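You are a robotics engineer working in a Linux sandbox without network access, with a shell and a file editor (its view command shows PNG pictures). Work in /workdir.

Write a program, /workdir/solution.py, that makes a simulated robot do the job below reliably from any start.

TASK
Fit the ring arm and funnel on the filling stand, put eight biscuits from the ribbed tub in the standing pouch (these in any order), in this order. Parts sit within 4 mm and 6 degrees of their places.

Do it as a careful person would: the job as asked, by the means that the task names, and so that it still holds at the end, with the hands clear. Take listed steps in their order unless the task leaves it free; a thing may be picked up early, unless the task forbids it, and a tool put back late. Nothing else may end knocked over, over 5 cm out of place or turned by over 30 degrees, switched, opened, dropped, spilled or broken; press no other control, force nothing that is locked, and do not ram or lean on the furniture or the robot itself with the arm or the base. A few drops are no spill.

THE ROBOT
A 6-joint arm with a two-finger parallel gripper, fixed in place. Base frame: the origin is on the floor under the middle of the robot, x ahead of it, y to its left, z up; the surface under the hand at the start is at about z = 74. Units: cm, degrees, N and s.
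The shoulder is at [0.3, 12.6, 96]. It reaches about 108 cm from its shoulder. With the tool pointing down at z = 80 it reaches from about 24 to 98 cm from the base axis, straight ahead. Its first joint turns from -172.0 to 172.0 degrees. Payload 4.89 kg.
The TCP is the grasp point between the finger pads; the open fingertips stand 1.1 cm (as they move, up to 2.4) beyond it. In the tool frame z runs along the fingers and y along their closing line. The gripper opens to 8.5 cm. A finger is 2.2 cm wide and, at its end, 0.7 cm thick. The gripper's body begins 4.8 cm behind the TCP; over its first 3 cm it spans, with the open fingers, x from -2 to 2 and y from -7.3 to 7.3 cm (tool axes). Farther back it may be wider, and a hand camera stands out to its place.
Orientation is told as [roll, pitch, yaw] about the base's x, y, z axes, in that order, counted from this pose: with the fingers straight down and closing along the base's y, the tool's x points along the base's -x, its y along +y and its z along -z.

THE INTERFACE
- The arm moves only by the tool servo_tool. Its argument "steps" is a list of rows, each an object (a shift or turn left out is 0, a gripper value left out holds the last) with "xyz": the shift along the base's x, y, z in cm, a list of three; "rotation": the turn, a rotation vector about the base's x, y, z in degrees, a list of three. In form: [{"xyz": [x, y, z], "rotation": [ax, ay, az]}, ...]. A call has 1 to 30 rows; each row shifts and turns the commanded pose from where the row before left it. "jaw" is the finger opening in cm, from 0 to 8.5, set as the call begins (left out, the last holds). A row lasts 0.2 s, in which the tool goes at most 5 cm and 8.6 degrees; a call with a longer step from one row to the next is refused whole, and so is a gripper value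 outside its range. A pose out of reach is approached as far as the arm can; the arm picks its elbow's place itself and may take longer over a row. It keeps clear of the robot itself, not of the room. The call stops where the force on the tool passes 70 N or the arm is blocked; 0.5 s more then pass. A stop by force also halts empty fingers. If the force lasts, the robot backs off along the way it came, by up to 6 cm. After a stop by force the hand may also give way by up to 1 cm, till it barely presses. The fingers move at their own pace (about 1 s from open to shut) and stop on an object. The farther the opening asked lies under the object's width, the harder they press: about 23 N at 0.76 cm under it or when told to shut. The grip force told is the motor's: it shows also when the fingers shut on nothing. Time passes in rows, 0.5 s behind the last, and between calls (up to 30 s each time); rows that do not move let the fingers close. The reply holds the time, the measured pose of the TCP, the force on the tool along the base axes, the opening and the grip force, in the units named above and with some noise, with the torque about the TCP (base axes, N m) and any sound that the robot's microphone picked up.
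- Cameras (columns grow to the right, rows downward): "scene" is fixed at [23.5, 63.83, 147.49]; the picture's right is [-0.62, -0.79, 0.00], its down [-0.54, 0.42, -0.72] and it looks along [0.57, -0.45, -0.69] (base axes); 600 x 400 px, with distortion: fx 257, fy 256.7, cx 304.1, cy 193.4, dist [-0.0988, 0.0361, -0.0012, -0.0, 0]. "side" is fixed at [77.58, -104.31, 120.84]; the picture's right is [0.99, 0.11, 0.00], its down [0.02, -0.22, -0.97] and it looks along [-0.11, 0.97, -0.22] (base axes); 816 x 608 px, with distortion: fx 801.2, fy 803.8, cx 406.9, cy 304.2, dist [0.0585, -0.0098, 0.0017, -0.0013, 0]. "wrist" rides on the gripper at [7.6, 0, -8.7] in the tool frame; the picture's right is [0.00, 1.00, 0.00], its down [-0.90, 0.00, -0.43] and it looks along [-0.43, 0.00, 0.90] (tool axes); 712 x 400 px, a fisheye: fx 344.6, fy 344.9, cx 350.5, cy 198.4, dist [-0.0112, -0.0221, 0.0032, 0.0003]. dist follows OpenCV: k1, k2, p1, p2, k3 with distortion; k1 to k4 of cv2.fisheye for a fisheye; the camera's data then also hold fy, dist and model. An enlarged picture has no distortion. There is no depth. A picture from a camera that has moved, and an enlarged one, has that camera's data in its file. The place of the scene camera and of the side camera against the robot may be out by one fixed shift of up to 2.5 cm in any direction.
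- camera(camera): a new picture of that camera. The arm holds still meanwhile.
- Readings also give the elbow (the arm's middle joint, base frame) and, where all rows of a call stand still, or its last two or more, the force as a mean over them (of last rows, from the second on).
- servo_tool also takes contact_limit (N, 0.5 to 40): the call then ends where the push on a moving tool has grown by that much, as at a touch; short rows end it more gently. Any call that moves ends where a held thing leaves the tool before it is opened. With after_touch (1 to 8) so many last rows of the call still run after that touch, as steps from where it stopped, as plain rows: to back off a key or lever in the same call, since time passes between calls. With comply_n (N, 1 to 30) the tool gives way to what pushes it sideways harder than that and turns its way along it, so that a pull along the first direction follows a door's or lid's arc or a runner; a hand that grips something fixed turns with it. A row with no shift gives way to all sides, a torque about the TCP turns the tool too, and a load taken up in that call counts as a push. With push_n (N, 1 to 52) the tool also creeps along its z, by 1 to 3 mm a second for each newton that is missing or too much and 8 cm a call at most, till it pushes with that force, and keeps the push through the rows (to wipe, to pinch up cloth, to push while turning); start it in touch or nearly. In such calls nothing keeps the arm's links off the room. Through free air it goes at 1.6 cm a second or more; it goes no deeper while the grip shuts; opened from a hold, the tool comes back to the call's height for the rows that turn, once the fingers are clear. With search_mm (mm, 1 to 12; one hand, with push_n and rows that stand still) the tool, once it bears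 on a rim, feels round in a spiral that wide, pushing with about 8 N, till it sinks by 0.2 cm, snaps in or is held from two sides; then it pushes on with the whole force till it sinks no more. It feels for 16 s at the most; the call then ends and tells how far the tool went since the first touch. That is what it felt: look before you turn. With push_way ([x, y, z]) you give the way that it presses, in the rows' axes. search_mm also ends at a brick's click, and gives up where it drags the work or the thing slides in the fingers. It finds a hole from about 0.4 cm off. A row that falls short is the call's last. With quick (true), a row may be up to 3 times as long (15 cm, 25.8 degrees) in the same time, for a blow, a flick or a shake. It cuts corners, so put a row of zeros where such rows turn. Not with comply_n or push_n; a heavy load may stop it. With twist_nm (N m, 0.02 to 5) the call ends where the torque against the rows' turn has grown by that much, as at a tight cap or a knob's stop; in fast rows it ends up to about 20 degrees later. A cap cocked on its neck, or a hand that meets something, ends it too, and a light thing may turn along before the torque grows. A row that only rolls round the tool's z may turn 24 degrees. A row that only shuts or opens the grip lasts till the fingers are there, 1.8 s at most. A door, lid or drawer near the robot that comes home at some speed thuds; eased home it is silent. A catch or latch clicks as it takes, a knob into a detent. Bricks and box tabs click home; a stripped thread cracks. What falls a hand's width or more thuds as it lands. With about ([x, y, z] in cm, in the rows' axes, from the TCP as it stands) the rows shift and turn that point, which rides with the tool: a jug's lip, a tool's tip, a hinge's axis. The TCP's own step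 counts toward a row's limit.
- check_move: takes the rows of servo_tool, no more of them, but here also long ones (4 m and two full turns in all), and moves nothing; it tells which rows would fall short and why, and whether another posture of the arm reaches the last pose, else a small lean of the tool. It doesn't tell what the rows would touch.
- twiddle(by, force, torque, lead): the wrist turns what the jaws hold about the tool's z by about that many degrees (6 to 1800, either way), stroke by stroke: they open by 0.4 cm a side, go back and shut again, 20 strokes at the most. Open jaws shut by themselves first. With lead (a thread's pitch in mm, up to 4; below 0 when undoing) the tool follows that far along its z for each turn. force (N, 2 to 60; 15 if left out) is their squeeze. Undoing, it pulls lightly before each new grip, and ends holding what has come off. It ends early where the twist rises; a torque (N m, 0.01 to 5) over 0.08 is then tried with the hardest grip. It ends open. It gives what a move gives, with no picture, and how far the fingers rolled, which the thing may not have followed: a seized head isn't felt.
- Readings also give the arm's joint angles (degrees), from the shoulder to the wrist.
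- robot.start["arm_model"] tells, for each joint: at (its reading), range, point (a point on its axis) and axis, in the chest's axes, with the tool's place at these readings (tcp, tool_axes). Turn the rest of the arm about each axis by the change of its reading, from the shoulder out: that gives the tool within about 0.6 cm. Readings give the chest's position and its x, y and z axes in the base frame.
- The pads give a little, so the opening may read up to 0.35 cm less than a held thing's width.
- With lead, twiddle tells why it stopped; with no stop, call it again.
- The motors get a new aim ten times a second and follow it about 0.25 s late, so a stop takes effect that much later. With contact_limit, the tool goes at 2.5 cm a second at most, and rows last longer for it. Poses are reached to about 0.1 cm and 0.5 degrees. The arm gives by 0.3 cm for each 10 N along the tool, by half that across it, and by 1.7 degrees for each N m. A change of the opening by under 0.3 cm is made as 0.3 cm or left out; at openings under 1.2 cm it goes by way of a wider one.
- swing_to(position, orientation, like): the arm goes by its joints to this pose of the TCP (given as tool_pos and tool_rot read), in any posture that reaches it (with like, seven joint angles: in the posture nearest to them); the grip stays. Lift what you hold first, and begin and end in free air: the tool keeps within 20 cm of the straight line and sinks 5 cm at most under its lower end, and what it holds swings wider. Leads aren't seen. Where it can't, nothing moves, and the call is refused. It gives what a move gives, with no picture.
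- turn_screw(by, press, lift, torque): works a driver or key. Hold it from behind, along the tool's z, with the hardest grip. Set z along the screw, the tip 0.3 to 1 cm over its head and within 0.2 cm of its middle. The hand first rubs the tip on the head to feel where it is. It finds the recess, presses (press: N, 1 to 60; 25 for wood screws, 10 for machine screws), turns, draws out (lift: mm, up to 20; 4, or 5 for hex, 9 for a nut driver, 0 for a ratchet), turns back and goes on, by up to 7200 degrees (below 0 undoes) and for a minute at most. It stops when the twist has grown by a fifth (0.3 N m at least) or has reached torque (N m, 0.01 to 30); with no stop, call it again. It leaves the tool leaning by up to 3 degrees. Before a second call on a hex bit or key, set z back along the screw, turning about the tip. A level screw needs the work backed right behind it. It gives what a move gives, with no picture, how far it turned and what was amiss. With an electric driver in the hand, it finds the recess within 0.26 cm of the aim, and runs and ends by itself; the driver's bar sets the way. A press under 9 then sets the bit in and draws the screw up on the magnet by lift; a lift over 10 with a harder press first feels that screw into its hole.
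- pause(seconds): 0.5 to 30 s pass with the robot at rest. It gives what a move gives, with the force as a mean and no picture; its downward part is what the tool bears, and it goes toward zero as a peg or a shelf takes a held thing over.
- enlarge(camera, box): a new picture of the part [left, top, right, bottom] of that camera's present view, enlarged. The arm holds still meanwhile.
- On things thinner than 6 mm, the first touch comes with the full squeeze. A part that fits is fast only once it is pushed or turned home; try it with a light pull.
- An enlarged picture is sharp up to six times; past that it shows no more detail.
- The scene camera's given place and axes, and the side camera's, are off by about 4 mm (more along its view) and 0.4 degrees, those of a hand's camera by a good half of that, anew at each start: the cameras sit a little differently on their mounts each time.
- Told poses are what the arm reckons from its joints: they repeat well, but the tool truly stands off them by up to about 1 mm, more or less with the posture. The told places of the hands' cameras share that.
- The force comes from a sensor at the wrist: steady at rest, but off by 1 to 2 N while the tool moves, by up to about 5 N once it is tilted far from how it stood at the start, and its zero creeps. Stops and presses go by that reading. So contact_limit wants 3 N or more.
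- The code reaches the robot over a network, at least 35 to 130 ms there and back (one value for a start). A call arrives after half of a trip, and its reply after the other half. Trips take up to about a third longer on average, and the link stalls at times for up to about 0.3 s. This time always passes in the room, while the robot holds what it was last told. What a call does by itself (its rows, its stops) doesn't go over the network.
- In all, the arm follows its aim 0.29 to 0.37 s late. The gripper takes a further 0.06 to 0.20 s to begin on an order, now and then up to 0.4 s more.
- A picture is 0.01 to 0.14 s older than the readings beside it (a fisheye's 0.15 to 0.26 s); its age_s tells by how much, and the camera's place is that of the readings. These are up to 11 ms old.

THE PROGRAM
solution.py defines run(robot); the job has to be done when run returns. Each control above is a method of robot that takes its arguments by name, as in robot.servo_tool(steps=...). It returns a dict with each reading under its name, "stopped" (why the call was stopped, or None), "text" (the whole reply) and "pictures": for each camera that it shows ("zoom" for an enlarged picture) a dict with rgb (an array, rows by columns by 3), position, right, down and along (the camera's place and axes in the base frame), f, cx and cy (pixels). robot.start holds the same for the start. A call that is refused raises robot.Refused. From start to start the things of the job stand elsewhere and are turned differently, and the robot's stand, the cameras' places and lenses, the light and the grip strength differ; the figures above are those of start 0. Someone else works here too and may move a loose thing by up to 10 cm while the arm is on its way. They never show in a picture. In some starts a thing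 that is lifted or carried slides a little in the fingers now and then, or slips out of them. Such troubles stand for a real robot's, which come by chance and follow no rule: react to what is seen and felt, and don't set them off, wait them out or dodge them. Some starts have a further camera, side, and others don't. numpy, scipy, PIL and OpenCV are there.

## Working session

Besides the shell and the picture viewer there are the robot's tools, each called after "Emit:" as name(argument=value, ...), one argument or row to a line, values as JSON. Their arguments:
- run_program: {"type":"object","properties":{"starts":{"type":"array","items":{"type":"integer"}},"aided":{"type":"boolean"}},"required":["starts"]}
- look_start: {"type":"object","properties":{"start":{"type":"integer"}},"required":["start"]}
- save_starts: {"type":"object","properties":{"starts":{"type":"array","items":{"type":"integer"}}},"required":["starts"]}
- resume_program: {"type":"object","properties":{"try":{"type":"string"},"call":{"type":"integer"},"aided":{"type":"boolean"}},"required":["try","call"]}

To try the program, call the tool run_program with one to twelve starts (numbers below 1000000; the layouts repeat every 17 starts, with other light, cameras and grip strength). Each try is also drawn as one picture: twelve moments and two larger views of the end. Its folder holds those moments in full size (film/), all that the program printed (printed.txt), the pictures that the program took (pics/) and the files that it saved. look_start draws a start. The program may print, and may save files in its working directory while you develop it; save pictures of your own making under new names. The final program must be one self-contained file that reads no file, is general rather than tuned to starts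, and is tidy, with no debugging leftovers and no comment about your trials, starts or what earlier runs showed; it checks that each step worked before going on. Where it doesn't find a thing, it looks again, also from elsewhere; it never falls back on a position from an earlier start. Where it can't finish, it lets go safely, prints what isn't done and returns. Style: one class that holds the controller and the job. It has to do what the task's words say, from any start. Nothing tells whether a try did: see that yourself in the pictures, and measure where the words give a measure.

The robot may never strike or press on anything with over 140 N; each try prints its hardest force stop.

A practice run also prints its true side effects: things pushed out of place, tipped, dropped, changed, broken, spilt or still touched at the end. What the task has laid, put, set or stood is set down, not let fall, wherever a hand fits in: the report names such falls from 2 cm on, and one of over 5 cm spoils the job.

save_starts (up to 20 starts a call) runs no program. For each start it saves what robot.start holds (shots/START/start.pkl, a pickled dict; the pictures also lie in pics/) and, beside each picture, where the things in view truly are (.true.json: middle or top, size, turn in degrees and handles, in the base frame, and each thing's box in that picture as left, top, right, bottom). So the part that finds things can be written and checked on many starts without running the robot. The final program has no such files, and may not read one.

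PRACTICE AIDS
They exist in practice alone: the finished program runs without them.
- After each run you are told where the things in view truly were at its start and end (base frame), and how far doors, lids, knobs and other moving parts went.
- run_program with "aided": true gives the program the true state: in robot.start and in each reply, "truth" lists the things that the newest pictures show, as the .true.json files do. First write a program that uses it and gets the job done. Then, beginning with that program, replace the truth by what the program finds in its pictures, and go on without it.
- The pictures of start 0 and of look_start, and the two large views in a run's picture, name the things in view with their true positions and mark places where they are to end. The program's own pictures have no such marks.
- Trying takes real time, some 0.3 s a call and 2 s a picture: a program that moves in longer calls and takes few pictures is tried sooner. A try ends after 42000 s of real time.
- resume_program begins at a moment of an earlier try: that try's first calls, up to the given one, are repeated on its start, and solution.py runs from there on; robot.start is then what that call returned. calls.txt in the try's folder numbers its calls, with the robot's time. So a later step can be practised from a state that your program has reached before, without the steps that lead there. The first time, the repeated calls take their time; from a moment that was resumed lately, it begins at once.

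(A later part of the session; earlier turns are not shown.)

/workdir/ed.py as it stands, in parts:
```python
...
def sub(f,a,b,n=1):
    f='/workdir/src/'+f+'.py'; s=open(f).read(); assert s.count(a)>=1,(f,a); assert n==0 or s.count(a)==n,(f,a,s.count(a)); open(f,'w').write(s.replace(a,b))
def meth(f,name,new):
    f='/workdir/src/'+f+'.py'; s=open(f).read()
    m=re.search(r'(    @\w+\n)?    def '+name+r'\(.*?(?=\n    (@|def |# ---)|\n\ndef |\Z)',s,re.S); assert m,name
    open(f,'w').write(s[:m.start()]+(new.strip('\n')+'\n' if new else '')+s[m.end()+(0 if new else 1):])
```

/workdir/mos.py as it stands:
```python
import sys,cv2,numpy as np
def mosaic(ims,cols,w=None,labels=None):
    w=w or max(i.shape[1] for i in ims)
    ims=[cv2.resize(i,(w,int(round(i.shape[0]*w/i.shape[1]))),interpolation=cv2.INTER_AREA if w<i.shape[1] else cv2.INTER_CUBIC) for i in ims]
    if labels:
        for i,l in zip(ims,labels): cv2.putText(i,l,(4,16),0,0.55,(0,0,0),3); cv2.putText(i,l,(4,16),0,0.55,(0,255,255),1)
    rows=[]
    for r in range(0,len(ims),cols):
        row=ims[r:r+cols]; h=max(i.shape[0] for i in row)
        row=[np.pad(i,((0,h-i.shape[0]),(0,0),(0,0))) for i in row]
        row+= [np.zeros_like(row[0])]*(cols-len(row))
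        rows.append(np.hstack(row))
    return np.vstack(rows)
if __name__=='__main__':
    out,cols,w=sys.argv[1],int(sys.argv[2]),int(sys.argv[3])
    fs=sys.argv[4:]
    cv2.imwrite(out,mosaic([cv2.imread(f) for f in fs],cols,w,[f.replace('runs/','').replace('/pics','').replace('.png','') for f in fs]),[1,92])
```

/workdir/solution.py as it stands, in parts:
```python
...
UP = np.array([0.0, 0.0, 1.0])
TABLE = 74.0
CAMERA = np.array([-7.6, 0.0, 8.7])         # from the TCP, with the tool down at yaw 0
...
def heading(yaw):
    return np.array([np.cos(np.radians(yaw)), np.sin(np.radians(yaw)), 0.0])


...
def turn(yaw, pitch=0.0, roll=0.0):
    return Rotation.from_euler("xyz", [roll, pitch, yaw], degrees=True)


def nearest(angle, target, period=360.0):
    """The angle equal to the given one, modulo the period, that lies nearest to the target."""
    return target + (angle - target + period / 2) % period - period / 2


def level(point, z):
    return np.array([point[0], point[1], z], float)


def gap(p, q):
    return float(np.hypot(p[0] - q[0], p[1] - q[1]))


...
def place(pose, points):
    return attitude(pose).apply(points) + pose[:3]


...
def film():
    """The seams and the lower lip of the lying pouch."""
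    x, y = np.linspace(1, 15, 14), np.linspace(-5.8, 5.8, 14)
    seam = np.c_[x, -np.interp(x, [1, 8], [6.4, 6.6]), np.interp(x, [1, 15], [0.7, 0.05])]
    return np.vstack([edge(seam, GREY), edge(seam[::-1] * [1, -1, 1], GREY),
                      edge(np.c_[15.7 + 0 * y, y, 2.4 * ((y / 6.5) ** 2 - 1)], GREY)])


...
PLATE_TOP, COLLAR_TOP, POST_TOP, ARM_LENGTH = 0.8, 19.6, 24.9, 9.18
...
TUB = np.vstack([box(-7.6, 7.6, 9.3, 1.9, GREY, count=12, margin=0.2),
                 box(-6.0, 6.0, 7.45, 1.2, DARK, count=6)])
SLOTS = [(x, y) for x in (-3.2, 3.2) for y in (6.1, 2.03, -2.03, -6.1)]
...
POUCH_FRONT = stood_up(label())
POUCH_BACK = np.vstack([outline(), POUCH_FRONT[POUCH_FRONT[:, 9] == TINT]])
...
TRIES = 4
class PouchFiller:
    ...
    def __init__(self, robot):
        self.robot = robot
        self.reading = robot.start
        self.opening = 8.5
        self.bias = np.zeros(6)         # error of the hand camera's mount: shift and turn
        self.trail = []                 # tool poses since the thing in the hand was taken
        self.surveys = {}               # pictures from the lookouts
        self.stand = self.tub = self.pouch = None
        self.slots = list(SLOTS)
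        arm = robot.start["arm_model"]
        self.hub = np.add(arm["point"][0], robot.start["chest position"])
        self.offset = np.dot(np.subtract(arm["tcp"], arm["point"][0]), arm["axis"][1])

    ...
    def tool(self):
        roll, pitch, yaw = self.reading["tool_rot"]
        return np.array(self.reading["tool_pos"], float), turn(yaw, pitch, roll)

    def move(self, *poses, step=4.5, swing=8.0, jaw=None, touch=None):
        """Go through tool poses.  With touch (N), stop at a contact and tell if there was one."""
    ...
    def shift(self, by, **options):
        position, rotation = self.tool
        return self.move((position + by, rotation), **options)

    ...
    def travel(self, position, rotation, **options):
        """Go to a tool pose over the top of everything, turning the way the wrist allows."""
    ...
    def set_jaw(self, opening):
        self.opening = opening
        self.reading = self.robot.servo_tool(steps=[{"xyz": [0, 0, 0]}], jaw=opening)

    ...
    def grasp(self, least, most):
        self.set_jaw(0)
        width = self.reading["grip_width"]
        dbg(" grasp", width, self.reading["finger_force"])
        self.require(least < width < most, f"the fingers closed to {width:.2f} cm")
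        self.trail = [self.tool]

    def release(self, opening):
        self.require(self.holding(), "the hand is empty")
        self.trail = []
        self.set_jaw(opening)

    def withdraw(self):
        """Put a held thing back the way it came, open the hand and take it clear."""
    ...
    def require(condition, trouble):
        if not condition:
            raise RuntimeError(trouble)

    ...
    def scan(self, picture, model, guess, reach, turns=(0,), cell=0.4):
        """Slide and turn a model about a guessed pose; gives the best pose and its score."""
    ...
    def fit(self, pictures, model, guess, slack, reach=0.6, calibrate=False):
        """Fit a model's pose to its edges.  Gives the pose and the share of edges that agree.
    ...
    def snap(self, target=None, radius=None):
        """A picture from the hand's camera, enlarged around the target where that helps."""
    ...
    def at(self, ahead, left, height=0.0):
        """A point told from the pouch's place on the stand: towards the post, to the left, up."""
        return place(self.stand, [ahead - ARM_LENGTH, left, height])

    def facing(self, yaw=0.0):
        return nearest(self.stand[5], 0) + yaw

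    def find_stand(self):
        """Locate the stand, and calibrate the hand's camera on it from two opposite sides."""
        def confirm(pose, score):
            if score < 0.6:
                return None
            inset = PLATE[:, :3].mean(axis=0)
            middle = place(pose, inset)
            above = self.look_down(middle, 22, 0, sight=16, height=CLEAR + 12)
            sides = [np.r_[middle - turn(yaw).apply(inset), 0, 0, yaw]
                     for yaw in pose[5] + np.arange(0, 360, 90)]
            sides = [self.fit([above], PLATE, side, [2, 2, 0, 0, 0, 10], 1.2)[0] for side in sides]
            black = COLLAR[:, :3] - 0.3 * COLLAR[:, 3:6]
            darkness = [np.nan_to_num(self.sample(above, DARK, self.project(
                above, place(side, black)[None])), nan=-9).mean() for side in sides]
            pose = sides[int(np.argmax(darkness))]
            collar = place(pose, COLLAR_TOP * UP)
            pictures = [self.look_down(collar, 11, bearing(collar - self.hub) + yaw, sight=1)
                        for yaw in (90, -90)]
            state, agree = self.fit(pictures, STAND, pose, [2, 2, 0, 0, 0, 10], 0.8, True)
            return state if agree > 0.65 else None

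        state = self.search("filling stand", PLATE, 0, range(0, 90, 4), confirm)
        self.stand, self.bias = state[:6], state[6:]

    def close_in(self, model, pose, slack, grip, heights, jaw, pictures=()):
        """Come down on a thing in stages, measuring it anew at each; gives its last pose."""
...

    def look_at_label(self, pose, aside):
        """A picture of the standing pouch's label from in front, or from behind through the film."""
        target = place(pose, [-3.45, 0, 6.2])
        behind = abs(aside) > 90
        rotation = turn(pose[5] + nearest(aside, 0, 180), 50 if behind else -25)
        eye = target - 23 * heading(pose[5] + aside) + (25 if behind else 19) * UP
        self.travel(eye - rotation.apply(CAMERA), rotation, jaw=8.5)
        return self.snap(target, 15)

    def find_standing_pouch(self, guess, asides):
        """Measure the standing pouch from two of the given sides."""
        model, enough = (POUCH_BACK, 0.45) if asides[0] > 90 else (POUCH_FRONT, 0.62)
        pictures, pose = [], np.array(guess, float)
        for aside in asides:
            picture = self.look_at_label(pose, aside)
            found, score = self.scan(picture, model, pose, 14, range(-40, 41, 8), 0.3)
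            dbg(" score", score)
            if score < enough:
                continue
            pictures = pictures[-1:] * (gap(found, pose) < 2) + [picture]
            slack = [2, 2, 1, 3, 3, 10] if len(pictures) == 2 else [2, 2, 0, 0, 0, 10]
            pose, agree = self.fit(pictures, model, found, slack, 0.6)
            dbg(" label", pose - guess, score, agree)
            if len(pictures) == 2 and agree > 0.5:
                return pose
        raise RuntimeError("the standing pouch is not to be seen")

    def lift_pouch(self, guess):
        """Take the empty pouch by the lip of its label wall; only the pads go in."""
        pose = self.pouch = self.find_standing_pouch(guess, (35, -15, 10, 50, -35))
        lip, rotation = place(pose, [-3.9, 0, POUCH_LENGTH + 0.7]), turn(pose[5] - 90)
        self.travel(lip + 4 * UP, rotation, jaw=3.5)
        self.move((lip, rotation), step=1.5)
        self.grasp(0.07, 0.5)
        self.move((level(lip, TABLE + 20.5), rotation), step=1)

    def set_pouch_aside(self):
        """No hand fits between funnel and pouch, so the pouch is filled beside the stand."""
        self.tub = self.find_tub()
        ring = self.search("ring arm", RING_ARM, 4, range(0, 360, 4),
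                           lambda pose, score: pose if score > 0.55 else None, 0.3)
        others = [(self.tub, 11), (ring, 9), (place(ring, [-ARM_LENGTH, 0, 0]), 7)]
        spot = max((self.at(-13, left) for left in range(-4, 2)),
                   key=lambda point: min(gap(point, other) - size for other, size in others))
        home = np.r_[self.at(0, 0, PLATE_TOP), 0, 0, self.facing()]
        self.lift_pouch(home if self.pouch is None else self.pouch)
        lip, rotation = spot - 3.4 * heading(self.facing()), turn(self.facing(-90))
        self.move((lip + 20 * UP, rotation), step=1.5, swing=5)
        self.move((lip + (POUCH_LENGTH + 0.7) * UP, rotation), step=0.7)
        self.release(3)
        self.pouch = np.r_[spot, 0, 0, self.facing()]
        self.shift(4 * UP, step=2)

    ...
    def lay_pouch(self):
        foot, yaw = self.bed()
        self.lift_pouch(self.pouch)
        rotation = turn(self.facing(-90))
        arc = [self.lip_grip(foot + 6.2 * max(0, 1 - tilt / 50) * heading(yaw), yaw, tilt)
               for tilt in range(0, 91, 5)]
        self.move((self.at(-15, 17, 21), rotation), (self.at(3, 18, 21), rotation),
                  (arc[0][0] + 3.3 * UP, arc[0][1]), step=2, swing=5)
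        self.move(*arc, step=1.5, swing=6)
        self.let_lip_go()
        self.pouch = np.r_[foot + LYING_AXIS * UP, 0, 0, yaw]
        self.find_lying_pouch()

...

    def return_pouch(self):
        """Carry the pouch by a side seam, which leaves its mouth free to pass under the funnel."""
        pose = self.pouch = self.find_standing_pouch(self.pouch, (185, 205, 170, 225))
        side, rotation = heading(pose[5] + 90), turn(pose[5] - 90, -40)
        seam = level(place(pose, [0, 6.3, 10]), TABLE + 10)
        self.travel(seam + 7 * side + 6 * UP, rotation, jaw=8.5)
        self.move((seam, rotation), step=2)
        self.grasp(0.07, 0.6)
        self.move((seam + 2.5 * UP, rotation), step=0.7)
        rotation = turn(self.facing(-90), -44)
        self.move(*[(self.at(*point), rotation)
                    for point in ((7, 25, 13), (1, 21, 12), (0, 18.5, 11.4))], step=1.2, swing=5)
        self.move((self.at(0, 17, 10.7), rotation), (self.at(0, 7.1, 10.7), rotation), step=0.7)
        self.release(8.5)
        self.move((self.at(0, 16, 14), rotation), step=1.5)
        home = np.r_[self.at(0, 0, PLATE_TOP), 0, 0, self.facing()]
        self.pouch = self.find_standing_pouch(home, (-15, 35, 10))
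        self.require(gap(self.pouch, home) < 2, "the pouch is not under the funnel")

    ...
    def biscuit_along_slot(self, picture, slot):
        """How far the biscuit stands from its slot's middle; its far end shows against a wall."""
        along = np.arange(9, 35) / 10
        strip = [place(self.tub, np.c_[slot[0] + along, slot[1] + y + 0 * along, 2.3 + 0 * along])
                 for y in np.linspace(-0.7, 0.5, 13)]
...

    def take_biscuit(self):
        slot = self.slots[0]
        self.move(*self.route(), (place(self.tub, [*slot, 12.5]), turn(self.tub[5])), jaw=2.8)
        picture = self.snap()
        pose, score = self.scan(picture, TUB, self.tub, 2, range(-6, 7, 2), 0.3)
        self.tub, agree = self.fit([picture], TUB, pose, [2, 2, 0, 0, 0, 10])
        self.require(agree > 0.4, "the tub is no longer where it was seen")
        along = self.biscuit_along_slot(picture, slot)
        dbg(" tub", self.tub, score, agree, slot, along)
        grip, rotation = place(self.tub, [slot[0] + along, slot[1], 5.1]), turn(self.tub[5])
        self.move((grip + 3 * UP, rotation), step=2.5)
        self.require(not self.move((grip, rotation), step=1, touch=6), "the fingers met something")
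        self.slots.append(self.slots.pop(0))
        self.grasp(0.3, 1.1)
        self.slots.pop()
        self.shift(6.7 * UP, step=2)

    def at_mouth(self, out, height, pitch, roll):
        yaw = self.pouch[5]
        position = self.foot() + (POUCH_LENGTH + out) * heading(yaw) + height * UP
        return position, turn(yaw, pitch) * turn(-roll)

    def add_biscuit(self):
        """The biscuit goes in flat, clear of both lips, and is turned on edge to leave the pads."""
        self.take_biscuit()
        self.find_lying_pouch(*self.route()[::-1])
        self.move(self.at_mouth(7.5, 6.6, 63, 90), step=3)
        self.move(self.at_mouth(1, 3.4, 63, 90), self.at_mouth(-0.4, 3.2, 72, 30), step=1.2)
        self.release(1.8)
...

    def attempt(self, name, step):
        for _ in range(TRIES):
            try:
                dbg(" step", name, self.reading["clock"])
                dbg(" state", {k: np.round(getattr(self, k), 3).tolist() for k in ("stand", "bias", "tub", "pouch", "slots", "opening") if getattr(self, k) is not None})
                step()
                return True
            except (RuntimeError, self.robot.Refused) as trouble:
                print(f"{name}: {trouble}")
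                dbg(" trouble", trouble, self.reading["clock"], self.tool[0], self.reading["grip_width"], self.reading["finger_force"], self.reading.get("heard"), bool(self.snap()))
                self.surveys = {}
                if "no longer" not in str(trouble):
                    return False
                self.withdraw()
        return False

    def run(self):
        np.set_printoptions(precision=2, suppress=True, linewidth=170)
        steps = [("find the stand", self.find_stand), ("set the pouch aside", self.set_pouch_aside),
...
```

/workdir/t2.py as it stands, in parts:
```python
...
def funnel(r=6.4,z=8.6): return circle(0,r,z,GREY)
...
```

```bash
cd /workdir; cat src/a_head.py src/a_models.py src/c_vision.py; cat mk.sh ed.py res.py
```

```text
"""Assemble the filling stand and put eight biscuits into its pouch.

Lengths are in cm and angles in degrees, in the robot's base frame.  A pose of a thing is
[x, y, z, roll, pitch, yaw]; a pose of the tool is a pair (position, rotation).
"""
import cv2
import numpy as np
from scipy.optimize import least_squares
from scipy.spatial.transform import Rotation

UP = np.array([0.0, 0.0, 1.0])
TABLE = 74.0
CAMERA = np.array([-7.6, 0.0, 8.7])         # from the TCP, with the tool down at yaw 0
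LIGHT, DARK, GREY, TINT, RED = range(5)     # channels of a prepared picture


def heading(yaw):
    return np.array([np.cos(np.radians(yaw)), np.sin(np.radians(yaw)), 0.0])


def bearing(vector):
    return np.degrees(np.arctan2(vector[1], vector[0]))


def turn(yaw, pitch=0.0, roll=0.0):
    return Rotation.from_euler("xyz", [roll, pitch, yaw], degrees=True)


def nearest(angle, target, period=360.0):
    """The angle equal to the given one, modulo the period, that lies nearest to the target."""
    return target + (angle - target + period / 2) % period - period / 2


def level(point, z):
    return np.array([point[0], point[1], z], float)


def gap(p, q):
    return float(np.hypot(p[0] - q[0], p[1] - q[1]))


def attitude(pose):
    return turn(pose[5], pose[4], pose[3])


def place(pose, points):
    return attitude(pose).apply(points) + pose[:3]


def edge(points, channel, facing=UP, depth=0.0):
    """Model edge through the points.  Seen against `facing`, the channel is higher on its left.

    Each row holds a point, the direction to its right, the direction along the edge, the
    channel, and the depth of the wall under the edge, whose foot is the outline when it shows.
    """
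    points = np.asarray(points, float)
    along = np.gradient(points, axis=0)
    along /= np.linalg.norm(along, axis=1, keepdims=True)
    across = np.cross(along, facing)
    across /= np.linalg.norm(across, axis=1, keepdims=True)
    return np.c_[points, across, along, np.tile([channel, depth], (len(points), 1))]


def box(x0, x1, half, z, channel, depth=0.0, count=10, margin=0.12):
    corners = np.array([[x0, -half, z], [x1, -half, z], [x1, half, z], [x0, half, z]], float)
    share = np.linspace(margin, 1 - margin, count)[:, None]
    return np.vstack([edge(a + (b - a) * share, channel, depth=depth)
                      for a, b in zip(corners, np.roll(corners, -1, axis=0))])


def circle(x, radius, z, channel, count=40):
    return edge([[x, 0, z] + radius * heading(a) for a in np.linspace(-172, 172, count)], channel)


def label():
    """The pouch's round label and the band across it; x runs to the mouth, z out of the label."""
    def on_wall(x, arc):
        return np.c_[6.2 + x + 0 * arc, 6.1 * np.sin(arc / 6.1), 6.1 * np.cos(arc / 6.1) - 2.65]

    around, band = np.radians(np.linspace(-170, 170, 30)), np.linspace(-2.2, 2.2, 10)
    return np.vstack([edge(on_wall(2.75 * np.cos(around), 2.75 * np.sin(around)), TINT),
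                      edge(on_wall(-0.5, -band), GREY), edge(on_wall(0.6, band), GREY)])


def film():
    """The seams and the lower lip of the lying pouch."""
    x, y = np.linspace(1, 15, 14), np.linspace(-5.8, 5.8, 14)
    seam = np.c_[x, -np.interp(x, [1, 8], [6.4, 6.6]), np.interp(x, [1, 15], [0.7, 0.05])]
    return np.vstack([edge(seam, GREY), edge(seam[::-1] * [1, -1, 1], GREY),
                      edge(np.c_[15.7 + 0 * y, y, 2.4 * ((y / 6.5) ** 2 - 1)], GREY)])


def outline():
    """The seams and the bottom edge of the standing pouch, from the side that has no label."""
    z, y = np.linspace(2, 11, 12), np.linspace(-5.8, 5.8, 20)
    seam = np.c_[0 * z, 6.1 + 0 * z, z]
    return np.vstack([edge(seam, GREY, heading(0)), edge(seam[::-1] * [1, -1, 1], GREY, heading(0)),
                      edge(np.c_[3.35 * np.cos(y / 4.1), y, 0 * y], GREY)])


def stood_up(model):
    return np.c_[turn(0, -90).apply(model[:, :9].reshape(-1, 3)).reshape(-1, 9), model[:, 9:]]


# The stand's origin is under its post; x runs from the pouch's place to the post.
PLATE_TOP, COLLAR_TOP, POST_TOP, ARM_LENGTH = 0.8, 19.6, 24.9, 9.18
PLATE = box(-15.1, 3.3, 9.46, PLATE_TOP, GREY, depth=0.4, count=14, margin=0.08)
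COLLAR = box(-1.38, 1.38, 1.38, COLLAR_TOP, DARK, count=8)
STAND = np.vstack([PLATE, COLLAR])

# The ring arm's origin is the top of its red socket; x runs from the ring to the socket.
SOCKET_HEIGHT = 3.2
RING_ARM = np.vstack([box(-1.23, 1.23, 1.23, 0, RED, depth=SOCKET_HEIGHT, count=6),
                      box(-0.83, 0.83, 0.83, 0, DARK, count=6),
                      circle(-ARM_LENGTH, 5.22, -1.57, GREY, 30),
                      circle(-ARM_LENGTH, 4.73, -1.57, TINT, 30)])

FUNNEL_HEIGHT, FUNNEL_SEAT = 8.6, 25.5      # of its rim: on the table, and in the ring
FUNNEL = circle(0, 6.62, 0, GREY, 60)

TUB = np.vstack([box(-7.6, 7.6, 9.3, 1.9, GREY, count=12, margin=0.2),
                 box(-6.0, 6.0, 7.45, 1.2, DARK, count=6)])
SLOTS = [(x, y) for x in (-3.2, 3.2) for y in (6.1, 2.03, -2.03, -6.1)]

POUCH_LENGTH, LYING_AXIS = 15.5, 2.4
POUCH_FRONT = stood_up(label())
POUCH_BACK = np.vstack([outline(), POUCH_FRONT[POUCH_FRONT[:, 9] == TINT]])
LYING_POUCH = np.vstack([label(), film()])

CLEAR = TABLE + 30                          # the hand passes over everything at this height
LOOKOUTS = [(53, 10, 119), (42, 28, 119), (55, -12, 119), (58, 36, 119), (38, 4, 119)]
BISCUITS = 8
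TRIES = 4


    # ------------------------------------------------------------------ vision

    @staticmethod
    def channels(picture):
        if "channels" not in picture:
            rgb = cv2.GaussianBlur(np.asarray(picture["rgb"], np.float32), (0, 0), 0.8)
            r, g, b = np.moveaxis(np.log(rgb + 8), 2, 0)
            light = (r + g + b) / 3
            picture["channels"] = [light, -light, b - r, r - b, r - 1.5 * g + 0.5 * b]
        return picture["channels"]

    def project(self, picture, points, bias=None):
        bias = self.bias if bias is None else bias
        axes = np.array([picture["right"], picture["down"], picture["along"]])
        seen = (np.asarray(points) - picture["position"]) @ axes.T - bias[:3]
        seen = seen @ Rotation.from_rotvec(bias[3:], degrees=True).as_matrix()
        if picture.get("model") == "fisheye":
            off = np.hypot(seen[..., 0], seen[..., 1]) + 1e-9
            angle = np.minimum(np.arctan2(off, seen[..., 2]), 1.5)
            scale = angle * np.polyval([*picture["dist"][::-1], 1], angle ** 2) / off
        else:
            scale = 1 / np.maximum(seen[..., 2], 1e-3)
        focal = [picture["f"], picture.get("fy", picture["f"])]
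        return seen[..., :2] * scale[..., None] * focal + [picture["cx"], picture["cy"]]

    def sample(self, picture, channel, pixels):
        """A channel at a grid of pixels; not a number outside the picture."""
        pixels = np.clip(pixels, -9, 9999).astype(np.float32)
        return cv2.remap(self.channels(picture)[int(channel)], pixels[..., 0], pixels[..., 1],
                         cv2.INTER_LINEAR, borderValue=np.nan)

    def scan(self, picture, model, guess, reach, turns=(0,), cell=0.4):
        """Slide and turn a model about a guessed pose; gives the best pose and its score."""
        model = model.copy()
        side = int(reach / cell)
        pad = int(np.linalg.norm(model[:, :3], axis=1).max() / cell) + 3
        steps = np.arange(-side - pad, side + pad + 1) * cell
        grid = np.stack(np.meshgrid(guess[0] + steps, guess[1] + steps, [0.0], indexing="ij"),
                        axis=-1)[:, :, 0]
        layers = {}

        def window(point, channel):
            i, j, k = np.round((point - guess[:3]) / [cell, cell, cell / 2]).astype(int)
            if (k, channel) not in layers:
                pixels = self.project(picture, grid + UP * (guess[2] + k * cell / 2))
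                layers[k, channel] = self.sample(picture, channel, pixels)
            return layers[k, channel][pad + i:pad + i + 2 * side + 1,
                                      pad + j:pad + j + 2 * side + 1]

        best, top = None, -np.inf
        for angle in turns:
            pose = np.add(guess, [0, 0, 0, 0, 0, angle], dtype=float)
            inner = place(pose, model[:, :3] - cell * model[:, 3:6])
            outer = place(pose, model[:, :3] + cell * model[:, 3:6])
            total = sum(np.fmin(np.fmax(window(p, c) - window(q, c), -0.08), 0.16)
                        for p, q, c in zip(inner, outer, model[:, 9])) / (0.16 * len(model))
            i, j = np.unravel_index(total.argmax(), total.shape)
            if total[i, j] > top:
                pose[:2] += (np.array([i, j]) - side) * cell
                best, top = pose, float(total[i, j])
        return best, top

    def edges(self, picture, model, pose, reach, bias=None):
        """The steepest fall of each edge point's channel within reach of where it should be."""
        rotation = attitude(pose)
        eye = rotation.inv().apply(picture["position"] - pose[:3])
        shows = np.sum((eye - model[:, :3]) * model[:, 3:6], axis=1) > 0
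        local = model[:, :3] - np.outer(shows * model[:, 10], UP)
        pixels, right, ahead = (self.project(picture, place(pose, local + shift), bias)
                                for shift in (0, reach * model[:, 3:6], 0.01 * model[:, 6:9]))
        normal = (ahead - pixels)[:, ::-1] * [1, -1]
        normal /= np.linalg.norm(normal, axis=1, keepdims=True) + 1e-12
        width = np.sum((right - pixels) * normal, axis=1)
        normal *= np.sign(width)[:, None]
        offsets = np.outer(np.maximum(np.abs(width), 2.5), np.linspace(-1, 1, 41))
        line = pixels[:, None] + offsets[..., None] * normal[:, None]
        fall = np.zeros(offsets.shape)
        for channel in np.unique(model[:, 9]):
            rows = model[:, 9] == channel
            step = 1.5 * normal[rows, None]
            fall[rows] = (self.sample(picture, channel, line[rows] - step)
                          - self.sample(picture, channel, line[rows] + step))
        inside = np.isfinite(fall).all(axis=1)
        peak = np.nan_to_num(fall).argmax(axis=1)
        rows = np.arange(len(model))
        found = inside & (peak > 0) & (peak < 40) & (fall[rows, peak] > 0.06)
        return local[found], line[rows, peak][found], normal[found], int(inside.sum())

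    def fit(self, pictures, model, guess, slack, reach=0.6, calibrate=False):
        """Fit a model's pose to its edges.  Gives the pose and the share of edges that agree.

        slack tells how far each figure may differ from the guess.  With calibrate, the error
        of the hand camera's mount is fitted too.
        """
        guess = np.r_[guess, np.zeros(6)] if calibrate else np.array(guess, float)
        slack = np.r_[slack, [0.3] * 6] if calibrate else np.array(slack, float)
        free = slack > 0
        state = guess.copy()

        def misfit(values, matches):
            state[free] = values
            bias = state[6:] if calibrate else None
            errors = [np.sum((self.project(picture, place(state, local), bias) - pixels) * normal,
                             axis=1)
                      for picture, (local, pixels, normal, _) in zip(pictures, matches)
                      if len(local)]
            return np.concatenate([(values - guess[free]) / slack[free], *errors])

        for share, spread in ((1, 3), (1, 2), (0.6, 1.5), (0.4, 1), (0.3, 1)):
            bias = state[6:] if calibrate else None
            matches = [self.edges(p, model, state, reach * share, bias) for p in pictures]
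            result = least_squares(misfit, state[free], args=(matches,), loss="soft_l1",
                                   f_scale=spread, x_scale=slack[free], max_nfev=12)
            state[free] = result.x
        agree = np.sum(np.abs(result.fun[free.sum():]) < 2.5)
        expected = max(sum(match[3] for match in matches), 0.4 * len(model))
        return state, float(agree / expected)
cd /workdir; cat src/a_head.py src/a_models.py src/b_motion.py src/c_vision.py src/d_job.py > solution.py
if [ "$1" = final ]; then sed -i '/print("DBG/d; /np.set_printoptions/d' solution.py; else sed -i 's/print("DBG/dbg("/' solution.py; printf '\n\ndef dbg(*a):\n    with open("dbg.txt", "a") as f:\n        print(*[round(x, 2) if isinstance(x, float) else x for x in a], file=f)\n' >> solution.py; fi
python3 -c "import solution"
import re
def sub(f,a,b,n=1):
    f='/workdir/src/'+f+'.py'; s=open(f).read(); assert s.count(a)>=1,(f,a); assert n==0 or s.count(a)==n,(f,a,s.count(a)); open(f,'w').write(s.replace(a,b))
def meth(f,name,new):
    f='/workdir/src/'+f+'.py'; s=open(f).read()
    m=re.search(r'(    @\w+\n)?    def '+name+r'\(.*?(?=\n    (@|def |# ---)|\n\ndef |\Z)',s,re.S); assert m,name
    open(f,'w').write(s[:m.start()]+(new.strip('\n')+'\n' if new else '')+s[m.end()+(0 if new else 1):])
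"""res.py RUN STEPTEXT [nth]: appends resumed() with the state at that step; prints the call to resume from"""
import sys,re
d='runs/'+sys.argv[1]; L=open(d+'/dbg.txt').read().split('\n')
i=[k for k,l in enumerate(L) if l.startswith(' step') and sys.argv[2] in l][int(sys.argv[3]) if len(sys.argv)>3 else 0]
t=float(L[i].split()[-1]); st=L[i+1][7:]
C=[l.split() for l in open(d+'/calls.txt') if l[0].isdigit()]
n=max(int(c[0]) for c in C if float(c[1])<=t+.01)
if n<len(C) and [c for c in C if int(c[0])==n+1][0][3] in('enlarge','camera'): n+=1
print(L[i],'call',n)
open('solution.py','a').write(f"""

def resumed(robot):
    np.set_printoptions(precision=2, suppress=True, linewidth=170)
    p=PouchFiller(robot)
    for k,v in {st}.items(): setattr(p,k,[tuple(s) for s in v] if k=='slots' else np.array(v) if isinstance(v,list) else v)
    if 'wrist' not in robot.start['pictures']: robot.start['pictures'].update(robot.camera(camera='wrist')['pictures'])
    return p
def zoom(p,P,rad,cam='scene'):
    k=p.robot.start['pictures'].get(cam) or p.robot.start['pictures'].setdefault(cam,p.robot.camera(camera=cam)['pictures'][cam])
    q=np.array([k['right'],k['down'],k['along']])@(P-np.array(k['position'])); u=q[:2]/q[2]*k['f']+[k['cx'],k['cy']]; h=rad/q[2]*k['f']
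    return p.robot.enlarge(camera=cam,box=[int(v) for v in (*(u-h),*(u+h))])
def inhand(p):
    pos,rot=p.tool; T=[t for t in p.robot.camera(camera='wrist')['truth'] if t['name']=='biscuit']
    t=min(T,key=lambda t:np.linalg.norm(t['centre']-pos)); return np.round(rot.inv().apply(t['centre']-pos),2).tolist(),p.reading['grip_width'],p.reading['finger_force']
""")
```

```bash
cd /workdir; ls; ls runs | tail -40; ls runs/033_start43 runs/033_start43/pics | head -70; cat runs/033_start43/dbg.txt | grep -v state | tail -20; tail -5 runs/033_start43/calls.txt; cat rect.py t7.py vt.py
```

```text
cal.pkl
cal3.npy
e1.py
e2.py
ed.py
explib.py
ik.py
lib.py
m1.py
m2.py
m3.py
m4.py
mk.sh
mos.py
pics
rect.py
res.py
runs
shots
solution.py
src
st28.py
st30.py
st32.py
st33.py
st35.py
st42.py
start0
state.py
t1.py
t2.py
t3.py
t4.py
t5.py
t6.py
t7.py
v
vt.py
025_start30
025_start31
025_start32
026_start30
027_start28
027_start30
027_start32
027_start33
027_start35
027_start42
028_start30
029_start30
030_start33
031_start28
032_start28
033_start43
033_start44
033_start45
033_start46
033_start47
033_start48
033_start49
033_start50
033_start51
033_start52
033_start53
033_start54
034_start51
035_start51
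036_start30
037_start51
038_start51
039_start51
040_start51
041_start30
042_start30
043_start45
044_start45
045_start45
046_start45
runs/033_start43:
calls.txt
dbg.txt
film
film.png
pics
printed.txt
solution.py

runs/033_start43/pics:
000_scene.json
000_scene.png
000_side.json
000_side.png
000_wrist.json
000_wrist.png
003_wrist.json
003_wrist.png
007_zoom.json
007_zoom.png
011_zoom.json
011_zoom.png
015_zoom.json
015_zoom.png
019_zoom.json
019_zoom.png
023_zoom.json
023_zoom.png
037_zoom.json
037_zoom.png
041_zoom.json
041_zoom.png
044_wrist.json
044_wrist.png
052_wrist.json
052_wrist.png
061_zoom.json
061_zoom.png
064_zoom.json
064_zoom.png
068_zoom.json
068_zoom.png
072_zoom.json
072_zoom.png
083_zoom.json
083_zoom.png
087_zoom.json
087_zoom.png
090_zoom.json
090_zoom.png
094_zoom.json
094_zoom.png
109_zoom.json
109_zoom.png
113_wrist.json
113_wrist.png
122_zoom.json
122_zoom.png
130_zoom.json
130_zoom.png
141_zoom.json
141_zoom.png
144_wrist.json
144_wrist.png
154_zoom.json
154_zoom.png
162_zoom.json
162_zoom.png
172_zoom.json
172_zoom.png
 step put biscuit 2 in 208.6
 tub [ 87.57   2.49  74.     0.     0.   -47.12] 0.83 0.76 (-3.2, 2.03) -0.8
 grasp 0.58 5.0
 lying [0.67 0.25 2.4 ] [  1.27   0.   123.77] 0.8 0.61
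 lying [0.35 0.22 2.4 ] [  1.24   0.   124.18] 0.85 0.62
 step tip the pouch 244.8
 grasp 0.14 20.8
 lying [0.4 0.5 2.4] [  5.04   0.   122.76] 0.9 0.57
 step put biscuit 3 in 263.6
 tub [ 87.55   2.47  74.     0.     0.   -47.02] 0.83 0.76 (-3.2, -2.03) 0.2
 grasp 0.61 4.8
 lying [0.39 0.47 2.4 ] [  3.38   0.   123.15] 0.81 0.55
 lying [0.35 0.52 2.4 ] [  5.1    0.   122.51] 0.85 0.55
 step tip the pouch 298.0
 grasp 0.14 21.1
 lying [0.57 0.03 2.4 ] [  5.8    0.   124.03] 0.96 0.51
 step put biscuit 4 in 316.9
 tub [ 87.6    2.46  74.     0.     0.   -46.64] 0.75 0.71 (-3.2, -6.1) 0.1
 grasp 0.58 5.3
 trouble stopped in row 17: the held thing left the tool; the commanded pose is now the measured one 334.1 [54.46 15.85 86.57] 0.32 0.1 None True
174 328.9 s servo_tool
175 330.4 s servo_tool
176 334.1 s servo_tool
177 335.2 s pause
178 335.2 s camera
import glob,pickle,numpy as np,cv2
from lib import load
import solution as S
class R: start=pickle.load(open(sorted(glob.glob('shots/*/start.pkl'))[0],'rb'))
def rect(p,pic,O,U,V,ur,vr,k=30):
    u=np.arange(*ur,1/k); v=np.arange(*vr,1/k)[::-1]
    P=O+u[None,:,None]*U+v[:,None,None]*V; px=p.project(pic,P).astype(np.float32)
    im=cv2.remap(pic['rgb'][:,:,::-1].copy(),px[...,0],px[...,1],cv2.INTER_LINEAR)
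    for a in range(int(np.ceil(ur[0])),int(ur[1])):
        for b in range(int(np.ceil(vr[0])),int(vr[1])): cv2.circle(im,(int((a-ur[0])*k),int((vr[1]-b)*k)),2 if a%5==0 and b%5==0 else 1,(0,255,0) if a and b else (0,0,255),-1)
    return im
from rect import *
from solution import *
import re
np.set_printoptions(precision=2,suppress=True,linewidth=170)
def prog(d,step=-1):
    p=PouchFiller(R); L=open(d+'/dbg.txt').read().split('\n')
    for k,v in eval([l for l in L if l.startswith(' state')][step][7:]).items(): setattr(p,k,np.array(v))
    return p,L
if __name__=='__main__':
  for d in sorted(glob.glob('runs/033_*')):
    p,L=prog(d); tubs=[np.array(re.search(r'\[(.*?)\]',l).group(1).split(),float) for l in L if l.startswith(' tub')]
    P=[q for q in map(load,sorted(glob.glob(d+'/pics/*wrist.png'))) if abs(q['position'][2]-95.2)<.3 and gap(q['position'],tubs[0])<14]
    full,empty=[],[]
    for n,(pic,tub) in enumerate(zip(P,tubs)):
        for k,slot in enumerate(SLOTS):
            x=np.linspace(-1.5,1.5,15)
            strip=[place(tub,np.c_[slot[0]+x,slot[1]+y+0*x,2.0+0*x]) for y in np.linspace(-.7,.5,13)]
            g=np.median(np.sort(p.sample(pic,GREY,p.project(pic,strip)),axis=0)[-3])
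            rim=np.nanmedian(p.sample(pic,GREY,p.project(pic,place(tub,TUB[:48,:3]-.5*TUB[:48,3:6])[None])))
            if abs(slot[1]-SLOTS[n][1])<5: (full if k>=n else empty).append((g,g-rim))
    print(d,np.nanmin(full,0),np.nanmedian(full,0),np.nanmax(empty,0),np.nanmedian(empty,0))
import glob,json,time
from lib import load,mosaic
exec(open('src/a_head.py').read())
exec('class V:\n    bias=np.zeros(6)\n'+open('src/c_vision.py').read())
np.set_printoptions(precision=2,suppress=True,linewidth=170)
def data(d):
    L=json.load(open(d+'/log.json'))[1:]; F=[f for f in sorted(glob.glob(d+'/pics/*.png')) if '/000_' not in f]
    D={}; T={}
    for (tag,tr,_,_),f in zip(L,F):
        D[tag]=load(f); D[tag]['truth']=tr
        for t in tr:
            if t['name']=='biscuit': T.setdefault('biscuit',{})[tuple(t['centre'])]=t
            else: T.setdefault(t['name'],t)
    return D,T
DIRS=sorted(glob.glob('runs/02[34]_*'))
def show(v,p,model,pose,crop=True,pad=25):
    im=p['rgb'][:,:,::-1].copy(); u=v.project(p,place(pose,model[:,:3]))
    lo=np.maximum(u.min(0)-pad,0); hi=np.minimum(u.max(0)+pad,im.shape[1::-1]); c=(lo+hi)/2; s=max((hi-lo).max(),40)
    if not crop: c=np.array(im.shape[1::-1])/2; s=max(im.shape)
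    k=480/s; im=cv2.warpAffine(im,np.array([[k,0,240-k*c[0]],[0,k,240-k*c[1]]]),(480,480))
    for q in (u-c)*k+240:
        if np.abs(q).max()<2e3: cv2.circle(im,(int(q[0]*4),int(q[1]*4)),6,(0,255,0),-1,cv2.LINE_AA,2)
    return im
def grid(ims,cols,w,f='v/a.jpg'):
    ims=[cv2.resize(i,(w,w),interpolation=cv2.INTER_AREA) for i in ims]; ims+=[ims[0]*0]*(-len(ims)%cols)
    cv2.imwrite(f,np.vstack([np.hstack(ims[i:i+cols]) for i in range(0,len(ims),cols)]))
def dims(v,sets,make,d0,ds,slack,calibrate=False,reach=.3):
    """joint fit of shape figures over several (pictures, pose) sets; alternating"""
    out=[]
    for pics,pose,bias in sets:
        v.bias=bias; d=np.array(d0,float); x=np.r_[pose[:6],bias,d]; x0=np.r_[pose[:6],np.zeros(6) if calibrate else bias,d]; s=np.r_[slack,[.3*calibrate]*6,ds]; fr=s>0
        for it in (1,1,.6,.5):
            m=make(*x[12:]); M=[]
            for p in pics:
                idx=[]
                for i,row in enumerate(m):
                    pass
                eye=attitude(x).inv().apply(p['position']-x[:3]); sh=((eye-m[:,:3])*m[:,3:6]).sum(1)>0; loc=m[:,:3]-np.outer(sh*m[:,10],UP)
                l,px,n,_=v.edges(p,m,x[:6],reach*it,x[6:12]); idx=np.array([np.abs(loc-q).sum(1).argmin() for q in l],int); M.append((idx,sh,px,n))
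            def f(z):
                x[fr]=z; m=make(*x[12:])
                return np.concatenate([(z-x0[fr])/s[fr]]+[((v.project(p,place(x,(m[:,:3]-np.outer(sh*m[:,10],UP))[idx]),x[6:12])-px)*n).sum(1) for p,(idx,sh,px,n) in zip(pics,M) if len(idx)])
            r=least_squares(f,x[fr],loss='soft_l1',max_nfev=15); x[fr]=r.x
        print(x[:6],x[6:12] if calibrate else '',x[12:],round(np.median(np.abs(r.fun)),2)); out.append(x.copy())
    print('median',np.median(out,0)[12:],'sd',np.std(out,0)[12:]); return out
```

View /workdir/start0/pics/000_scene.png

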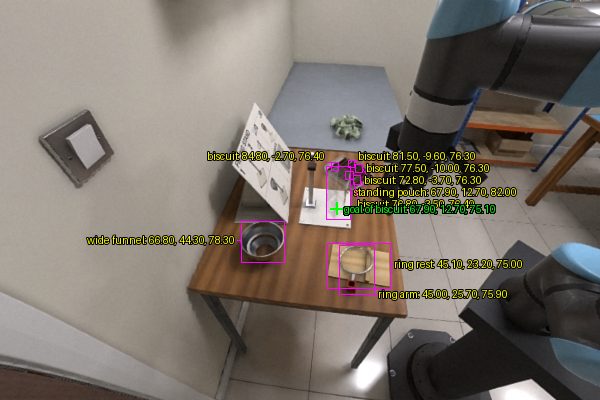

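```bash
cd /workdir; d=runs/033_start47; ls $d/pics/*.png | tail -36 | xargs -n1 basename | tr '\n' ' '; python3 mos.py v/a.jpg 6 260 $(ls $d/pics/*zoom.png | tail -30 | head -24)
```

```text
124_zoom.png 132_zoom.png 143_zoom.png 148_wrist.png 157_zoom.png 165_zoom.png 175_zoom.png 180_wrist.png 189_zoom.png 196_zoom.png 206_zoom.png 211_wrist.png 219_zoom.png 227_zoom.png 237_zoom.png 241_wrist.png 250_zoom.png 258_zoom.png 268_zoom.png 272_wrist.png 281_zoom.png 288_zoom.png 298_zoom.png 302_wrist.png 311_zoom.png 318_zoom.png 328_zoom.png 332_wrist.png 341_zoom.png 348_zoom.png 358_zoom.png 361_zoom.png 373_zoom.png 376_zoom.png 379_zoom.png 382_zoom.png 
```

View /workdir/v/a.jpg

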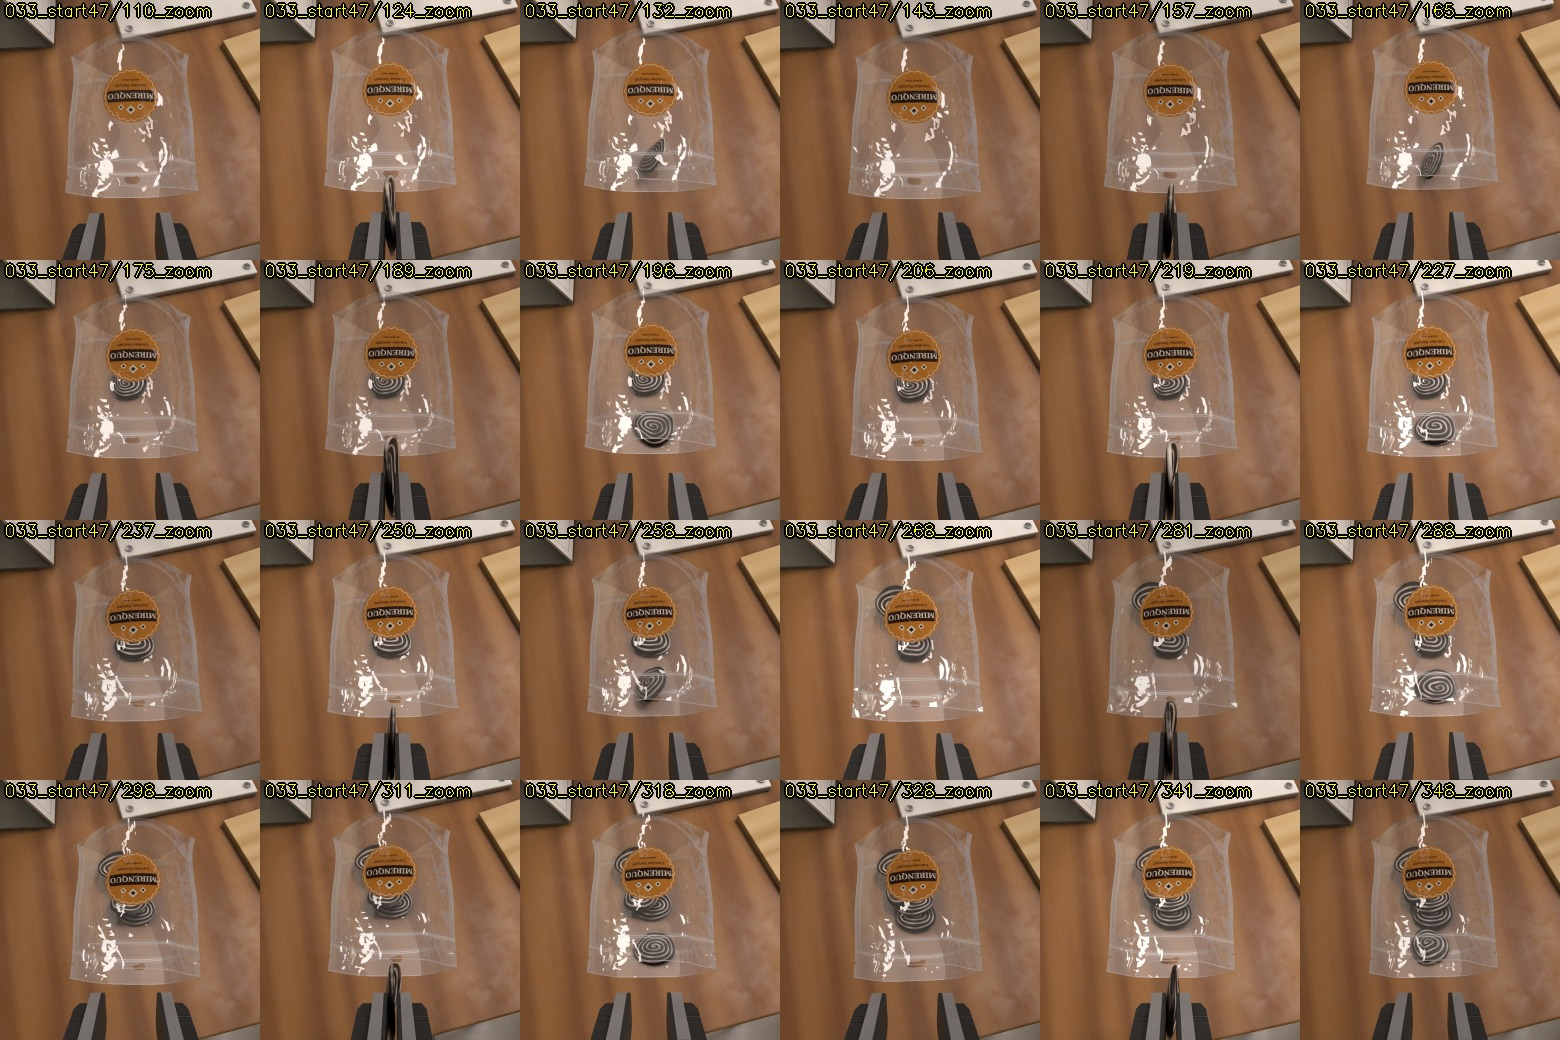

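```bash
cd /workdir; cp -r src src_v33; cat > e3.py <<'EOF'
from ed import *
sub('b_motion','''        self.slots = list(SLOTS)
''','''        self.slots = list(SLOTS)        # of the tub, in the order in which they are tried
        self.failures = 0               # of the step in hand
''')
sub('d_job','''    def facing(self, yaw=0.0):
        return nearest(self.stand[5], 0) + yaw
''','''    def facing(self, yaw=0.0):
        return nearest(self.stand[5], 0) + yaw

    def home(self):
        """The pose of the pouch under the funnel."""
        return np.r_[self.at(0, 0, PLATE_TOP), 0, 0, self.facing()]
''')
meth('d_job','look_at_label','')
meth('d_job','find_standing_pouch','''
    def find_standing_pouch(self):
        """Measure the standing pouch from two sides: by its label, or from behind by its film."""
        pictures, pose = [], self.pouch * [1, 1, 1, 0, 0, 1]
        if abs(nearest(pose[5] - self.facing(), 0)) < 45:
            model, enough, pitch, rise, asides = POUCH_FRONT, 0.62, -25, 19, (35, -15, 10, 50, -35)
        else:
            model, enough, pitch, rise, asides = POUCH_BACK, 0.45, 50, 25, (185, 205, 170, 225)
        for aside in asides:
            target = place(pose, [-3.45, 0, 6.2])
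            rotation = turn(pose[5] + nearest(aside, 0, 180), pitch)
            position = target - 23 * heading(pose[5] + aside) + rise * UP - rotation.apply(CAMERA)
            if gap(position, self.home()) < 12.5:
                continue
            self.travel(position, rotation, jaw=8.5)
            picture = self.snap(target, 15)
            found, score = self.scan(picture, model, pose, 14, range(-40, 41, 8), 0.3)
            print("DBG score", score)
            if score < enough:
                continue
            pictures = pictures[-1:] * (gap(found, pose) < 2) + [picture]
            slack = [2, 2, 1, 3, 3, 10] if len(pictures) == 2 else [2, 2, 0, 0, 0, 10]
            pose, agree = self.fit(pictures, model, found, slack, 0.6)
            print("DBG label", pose - self.pouch, score, agree)
            if len(pictures) == 2 and agree > 0.5:
                self.pouch = pose
                return pose
        raise RuntimeError("the standing pouch is not to be seen")
''')
sub('d_job','def lift_pouch(self, guess):','def lift_pouch(self):')
sub('d_job','pose = self.pouch = self.find_standing_pouch(guess, (35, -15, 10, 50, -35))','pose = self.find_standing_pouch()')
sub('d_job','''        home = np.r_[self.at(0, 0, PLATE_TOP), 0, 0, self.facing()]
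        self.lift_pouch(home if self.pouch is None else self.pouch)
''','''        self.lift_pouch()
''')
sub('d_job','self.lift_pouch(self.pouch)','self.lift_pouch()')
sub('d_job','''        self.stand, self.bias = state[:6], state[6:]
''','''        self.stand, self.bias = state[:6], state[6:]
        self.pouch = self.home()
''')
meth('d_job','return_pouch','''
    def pouch_at_home(self):
        pose = self.find_standing_pouch()
        return gap(pose, self.home()) < 2.5 and abs(nearest(pose[5] - self.facing(), 0)) < 22

    def return_pouch(self):
        """Carry the pouch by a side seam, which leaves its mouth free to pass under the funnel."""
        if self.pouch_at_home():
            return
        height = 10 - 0.7 * self.failures
        side, rotation = heading(self.pouch[5] + 90), turn(self.pouch[5] - 90, -40)
        seam = level(place(self.pouch, [0, 6.9, height]), TABLE + height)
        self.travel(seam + 7 * side + 6 * UP, rotation, jaw=8.5)
        self.move((seam, rotation), step=2)
        self.grasp(0.07, 0.6)
        left = np.dot(seam - self.at(0, 0), heading(self.facing(90)))
        way = [(seam + np.interp(left, [16, 20], [0, 2.5]) * UP, rotation)]
        rotation = turn(self.facing(-83), -44)
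        way += [(self.at(*point) + height * UP, rotation)
                for point in ((7, 25, 3), (1, 21.5, 2), (-0.5, 19, 1.4), (-0.5, 17.5, 0.7))
                if point[1] < left + 3]
        way.append((self.at(-0.5, 7.7, height + 0.7 * (left > 16)), rotation))
        caught = self.move(*way, step=1, swing=4, touch=10)
        self.pouch = np.r_[level(self.tool[0], TABLE) - 7.7 * heading(self.tool_yaw() + 173),
                           0, 0, self.tool_yaw() + 83]
        self.require(not caught, "the pouch is caught")
        self.release(8.5)
        self.move((self.at(0, 16.5, 14), rotation), step=1.5)
        self.pouch = self.home()
        self.require(self.pouch_at_home(), "the pouch is not under the funnel")
''')
sub('d_job','''        caught = self.move(*way, step=1, swing=4, touch=10)
        self.pouch = np.r_[level(self.tool[0], TABLE) - 7.7 * heading(self.tool_yaw() + 173),
                           0, 0, self.tool_yaw() + 83]
        self.require(not caught, "the pouch is caught")
''','''        self.require(not self.move(*way, step=1, swing=4, touch=10), "the pouch is caught")
''')
meth('d_job','take_biscuit','''
    def take_biscuit(self):
        """Pull a biscuit from the next slot of the tub that holds one."""
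        route = self.route()
        for _ in SLOTS:
            slot = self.slots[0]
            self.move(*route, (place(self.tub, [*slot, 12.5]), turn(self.tub[5])), jaw=2.8)
            route = ()
            picture = self.snap()
            pose, score = self.scan(picture, TUB, self.tub, 2, range(-6, 7, 2), 0.3)
            self.tub, agree = self.fit([picture], TUB, pose, [2, 2, 0, 0, 0, 10])
            self.require(agree > 0.4, "the tub is no longer where it was seen")
            along = self.biscuit_along_slot(picture, slot)
            print("DBG tub", self.tub, score, agree, slot, along)
            grip, rotation = place(self.tub, [slot[0] + along, slot[1], 5.1]), turn(self.tub[5])
            self.move((grip + 3 * UP, rotation), step=2.5)
            self.slots.append(self.slots.pop(0))
            if not self.move((grip, rotation), step=1, touch=6):
                self.set_jaw(0)
                print("DBG grasp", self.reading["grip_width"], self.reading["finger_force"])
                if 0.3 < self.reading["grip_width"] < 1.1:
                    self.trail = [self.tool]
                    self.shift(6.7 * UP, step=2)
                    return
                self.set_jaw(2.8)
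            self.shift(5 * UP, step=2)
        raise RuntimeError("the tub is empty")
''')
meth('d_job','attempt','''
    def attempt(self, name, step):
        """Try a step till it works, TRIES times at most; tells whether it did."""
        for self.failures in range(TRIES):
            try:
                print("DBG step", name, self.reading["clock"])
                print("DBG state", {k: np.round(getattr(self, k), 3).tolist() for k in ("stand", "bias", "tub", "pouch", "slots", "opening") if getattr(self, k) is not None})
                step()
                return True
            except (RuntimeError, self.robot.Refused) as trouble:
                print(f"{name}: {trouble}")
                print("DBG trouble", trouble, self.reading["clock"], self.tool[0], self.reading["grip_width"], self.reading["finger_force"], self.reading.get("heard"), bool(self.snap()))
                self.surveys = {}
                if "no longer" not in str(trouble) and "caught" not in str(trouble):
                    return False
                self.withdraw()
        return False
''')
EOF
python3 e3.py && sh mk.sh && grep -n "look_at_label\|find_standing_pouch" solution.py
```

```text
563:    def find_standing_pouch(self):
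593:        pose = self.find_standing_pouch()
707:        pose = self.find_standing_pouch()
```

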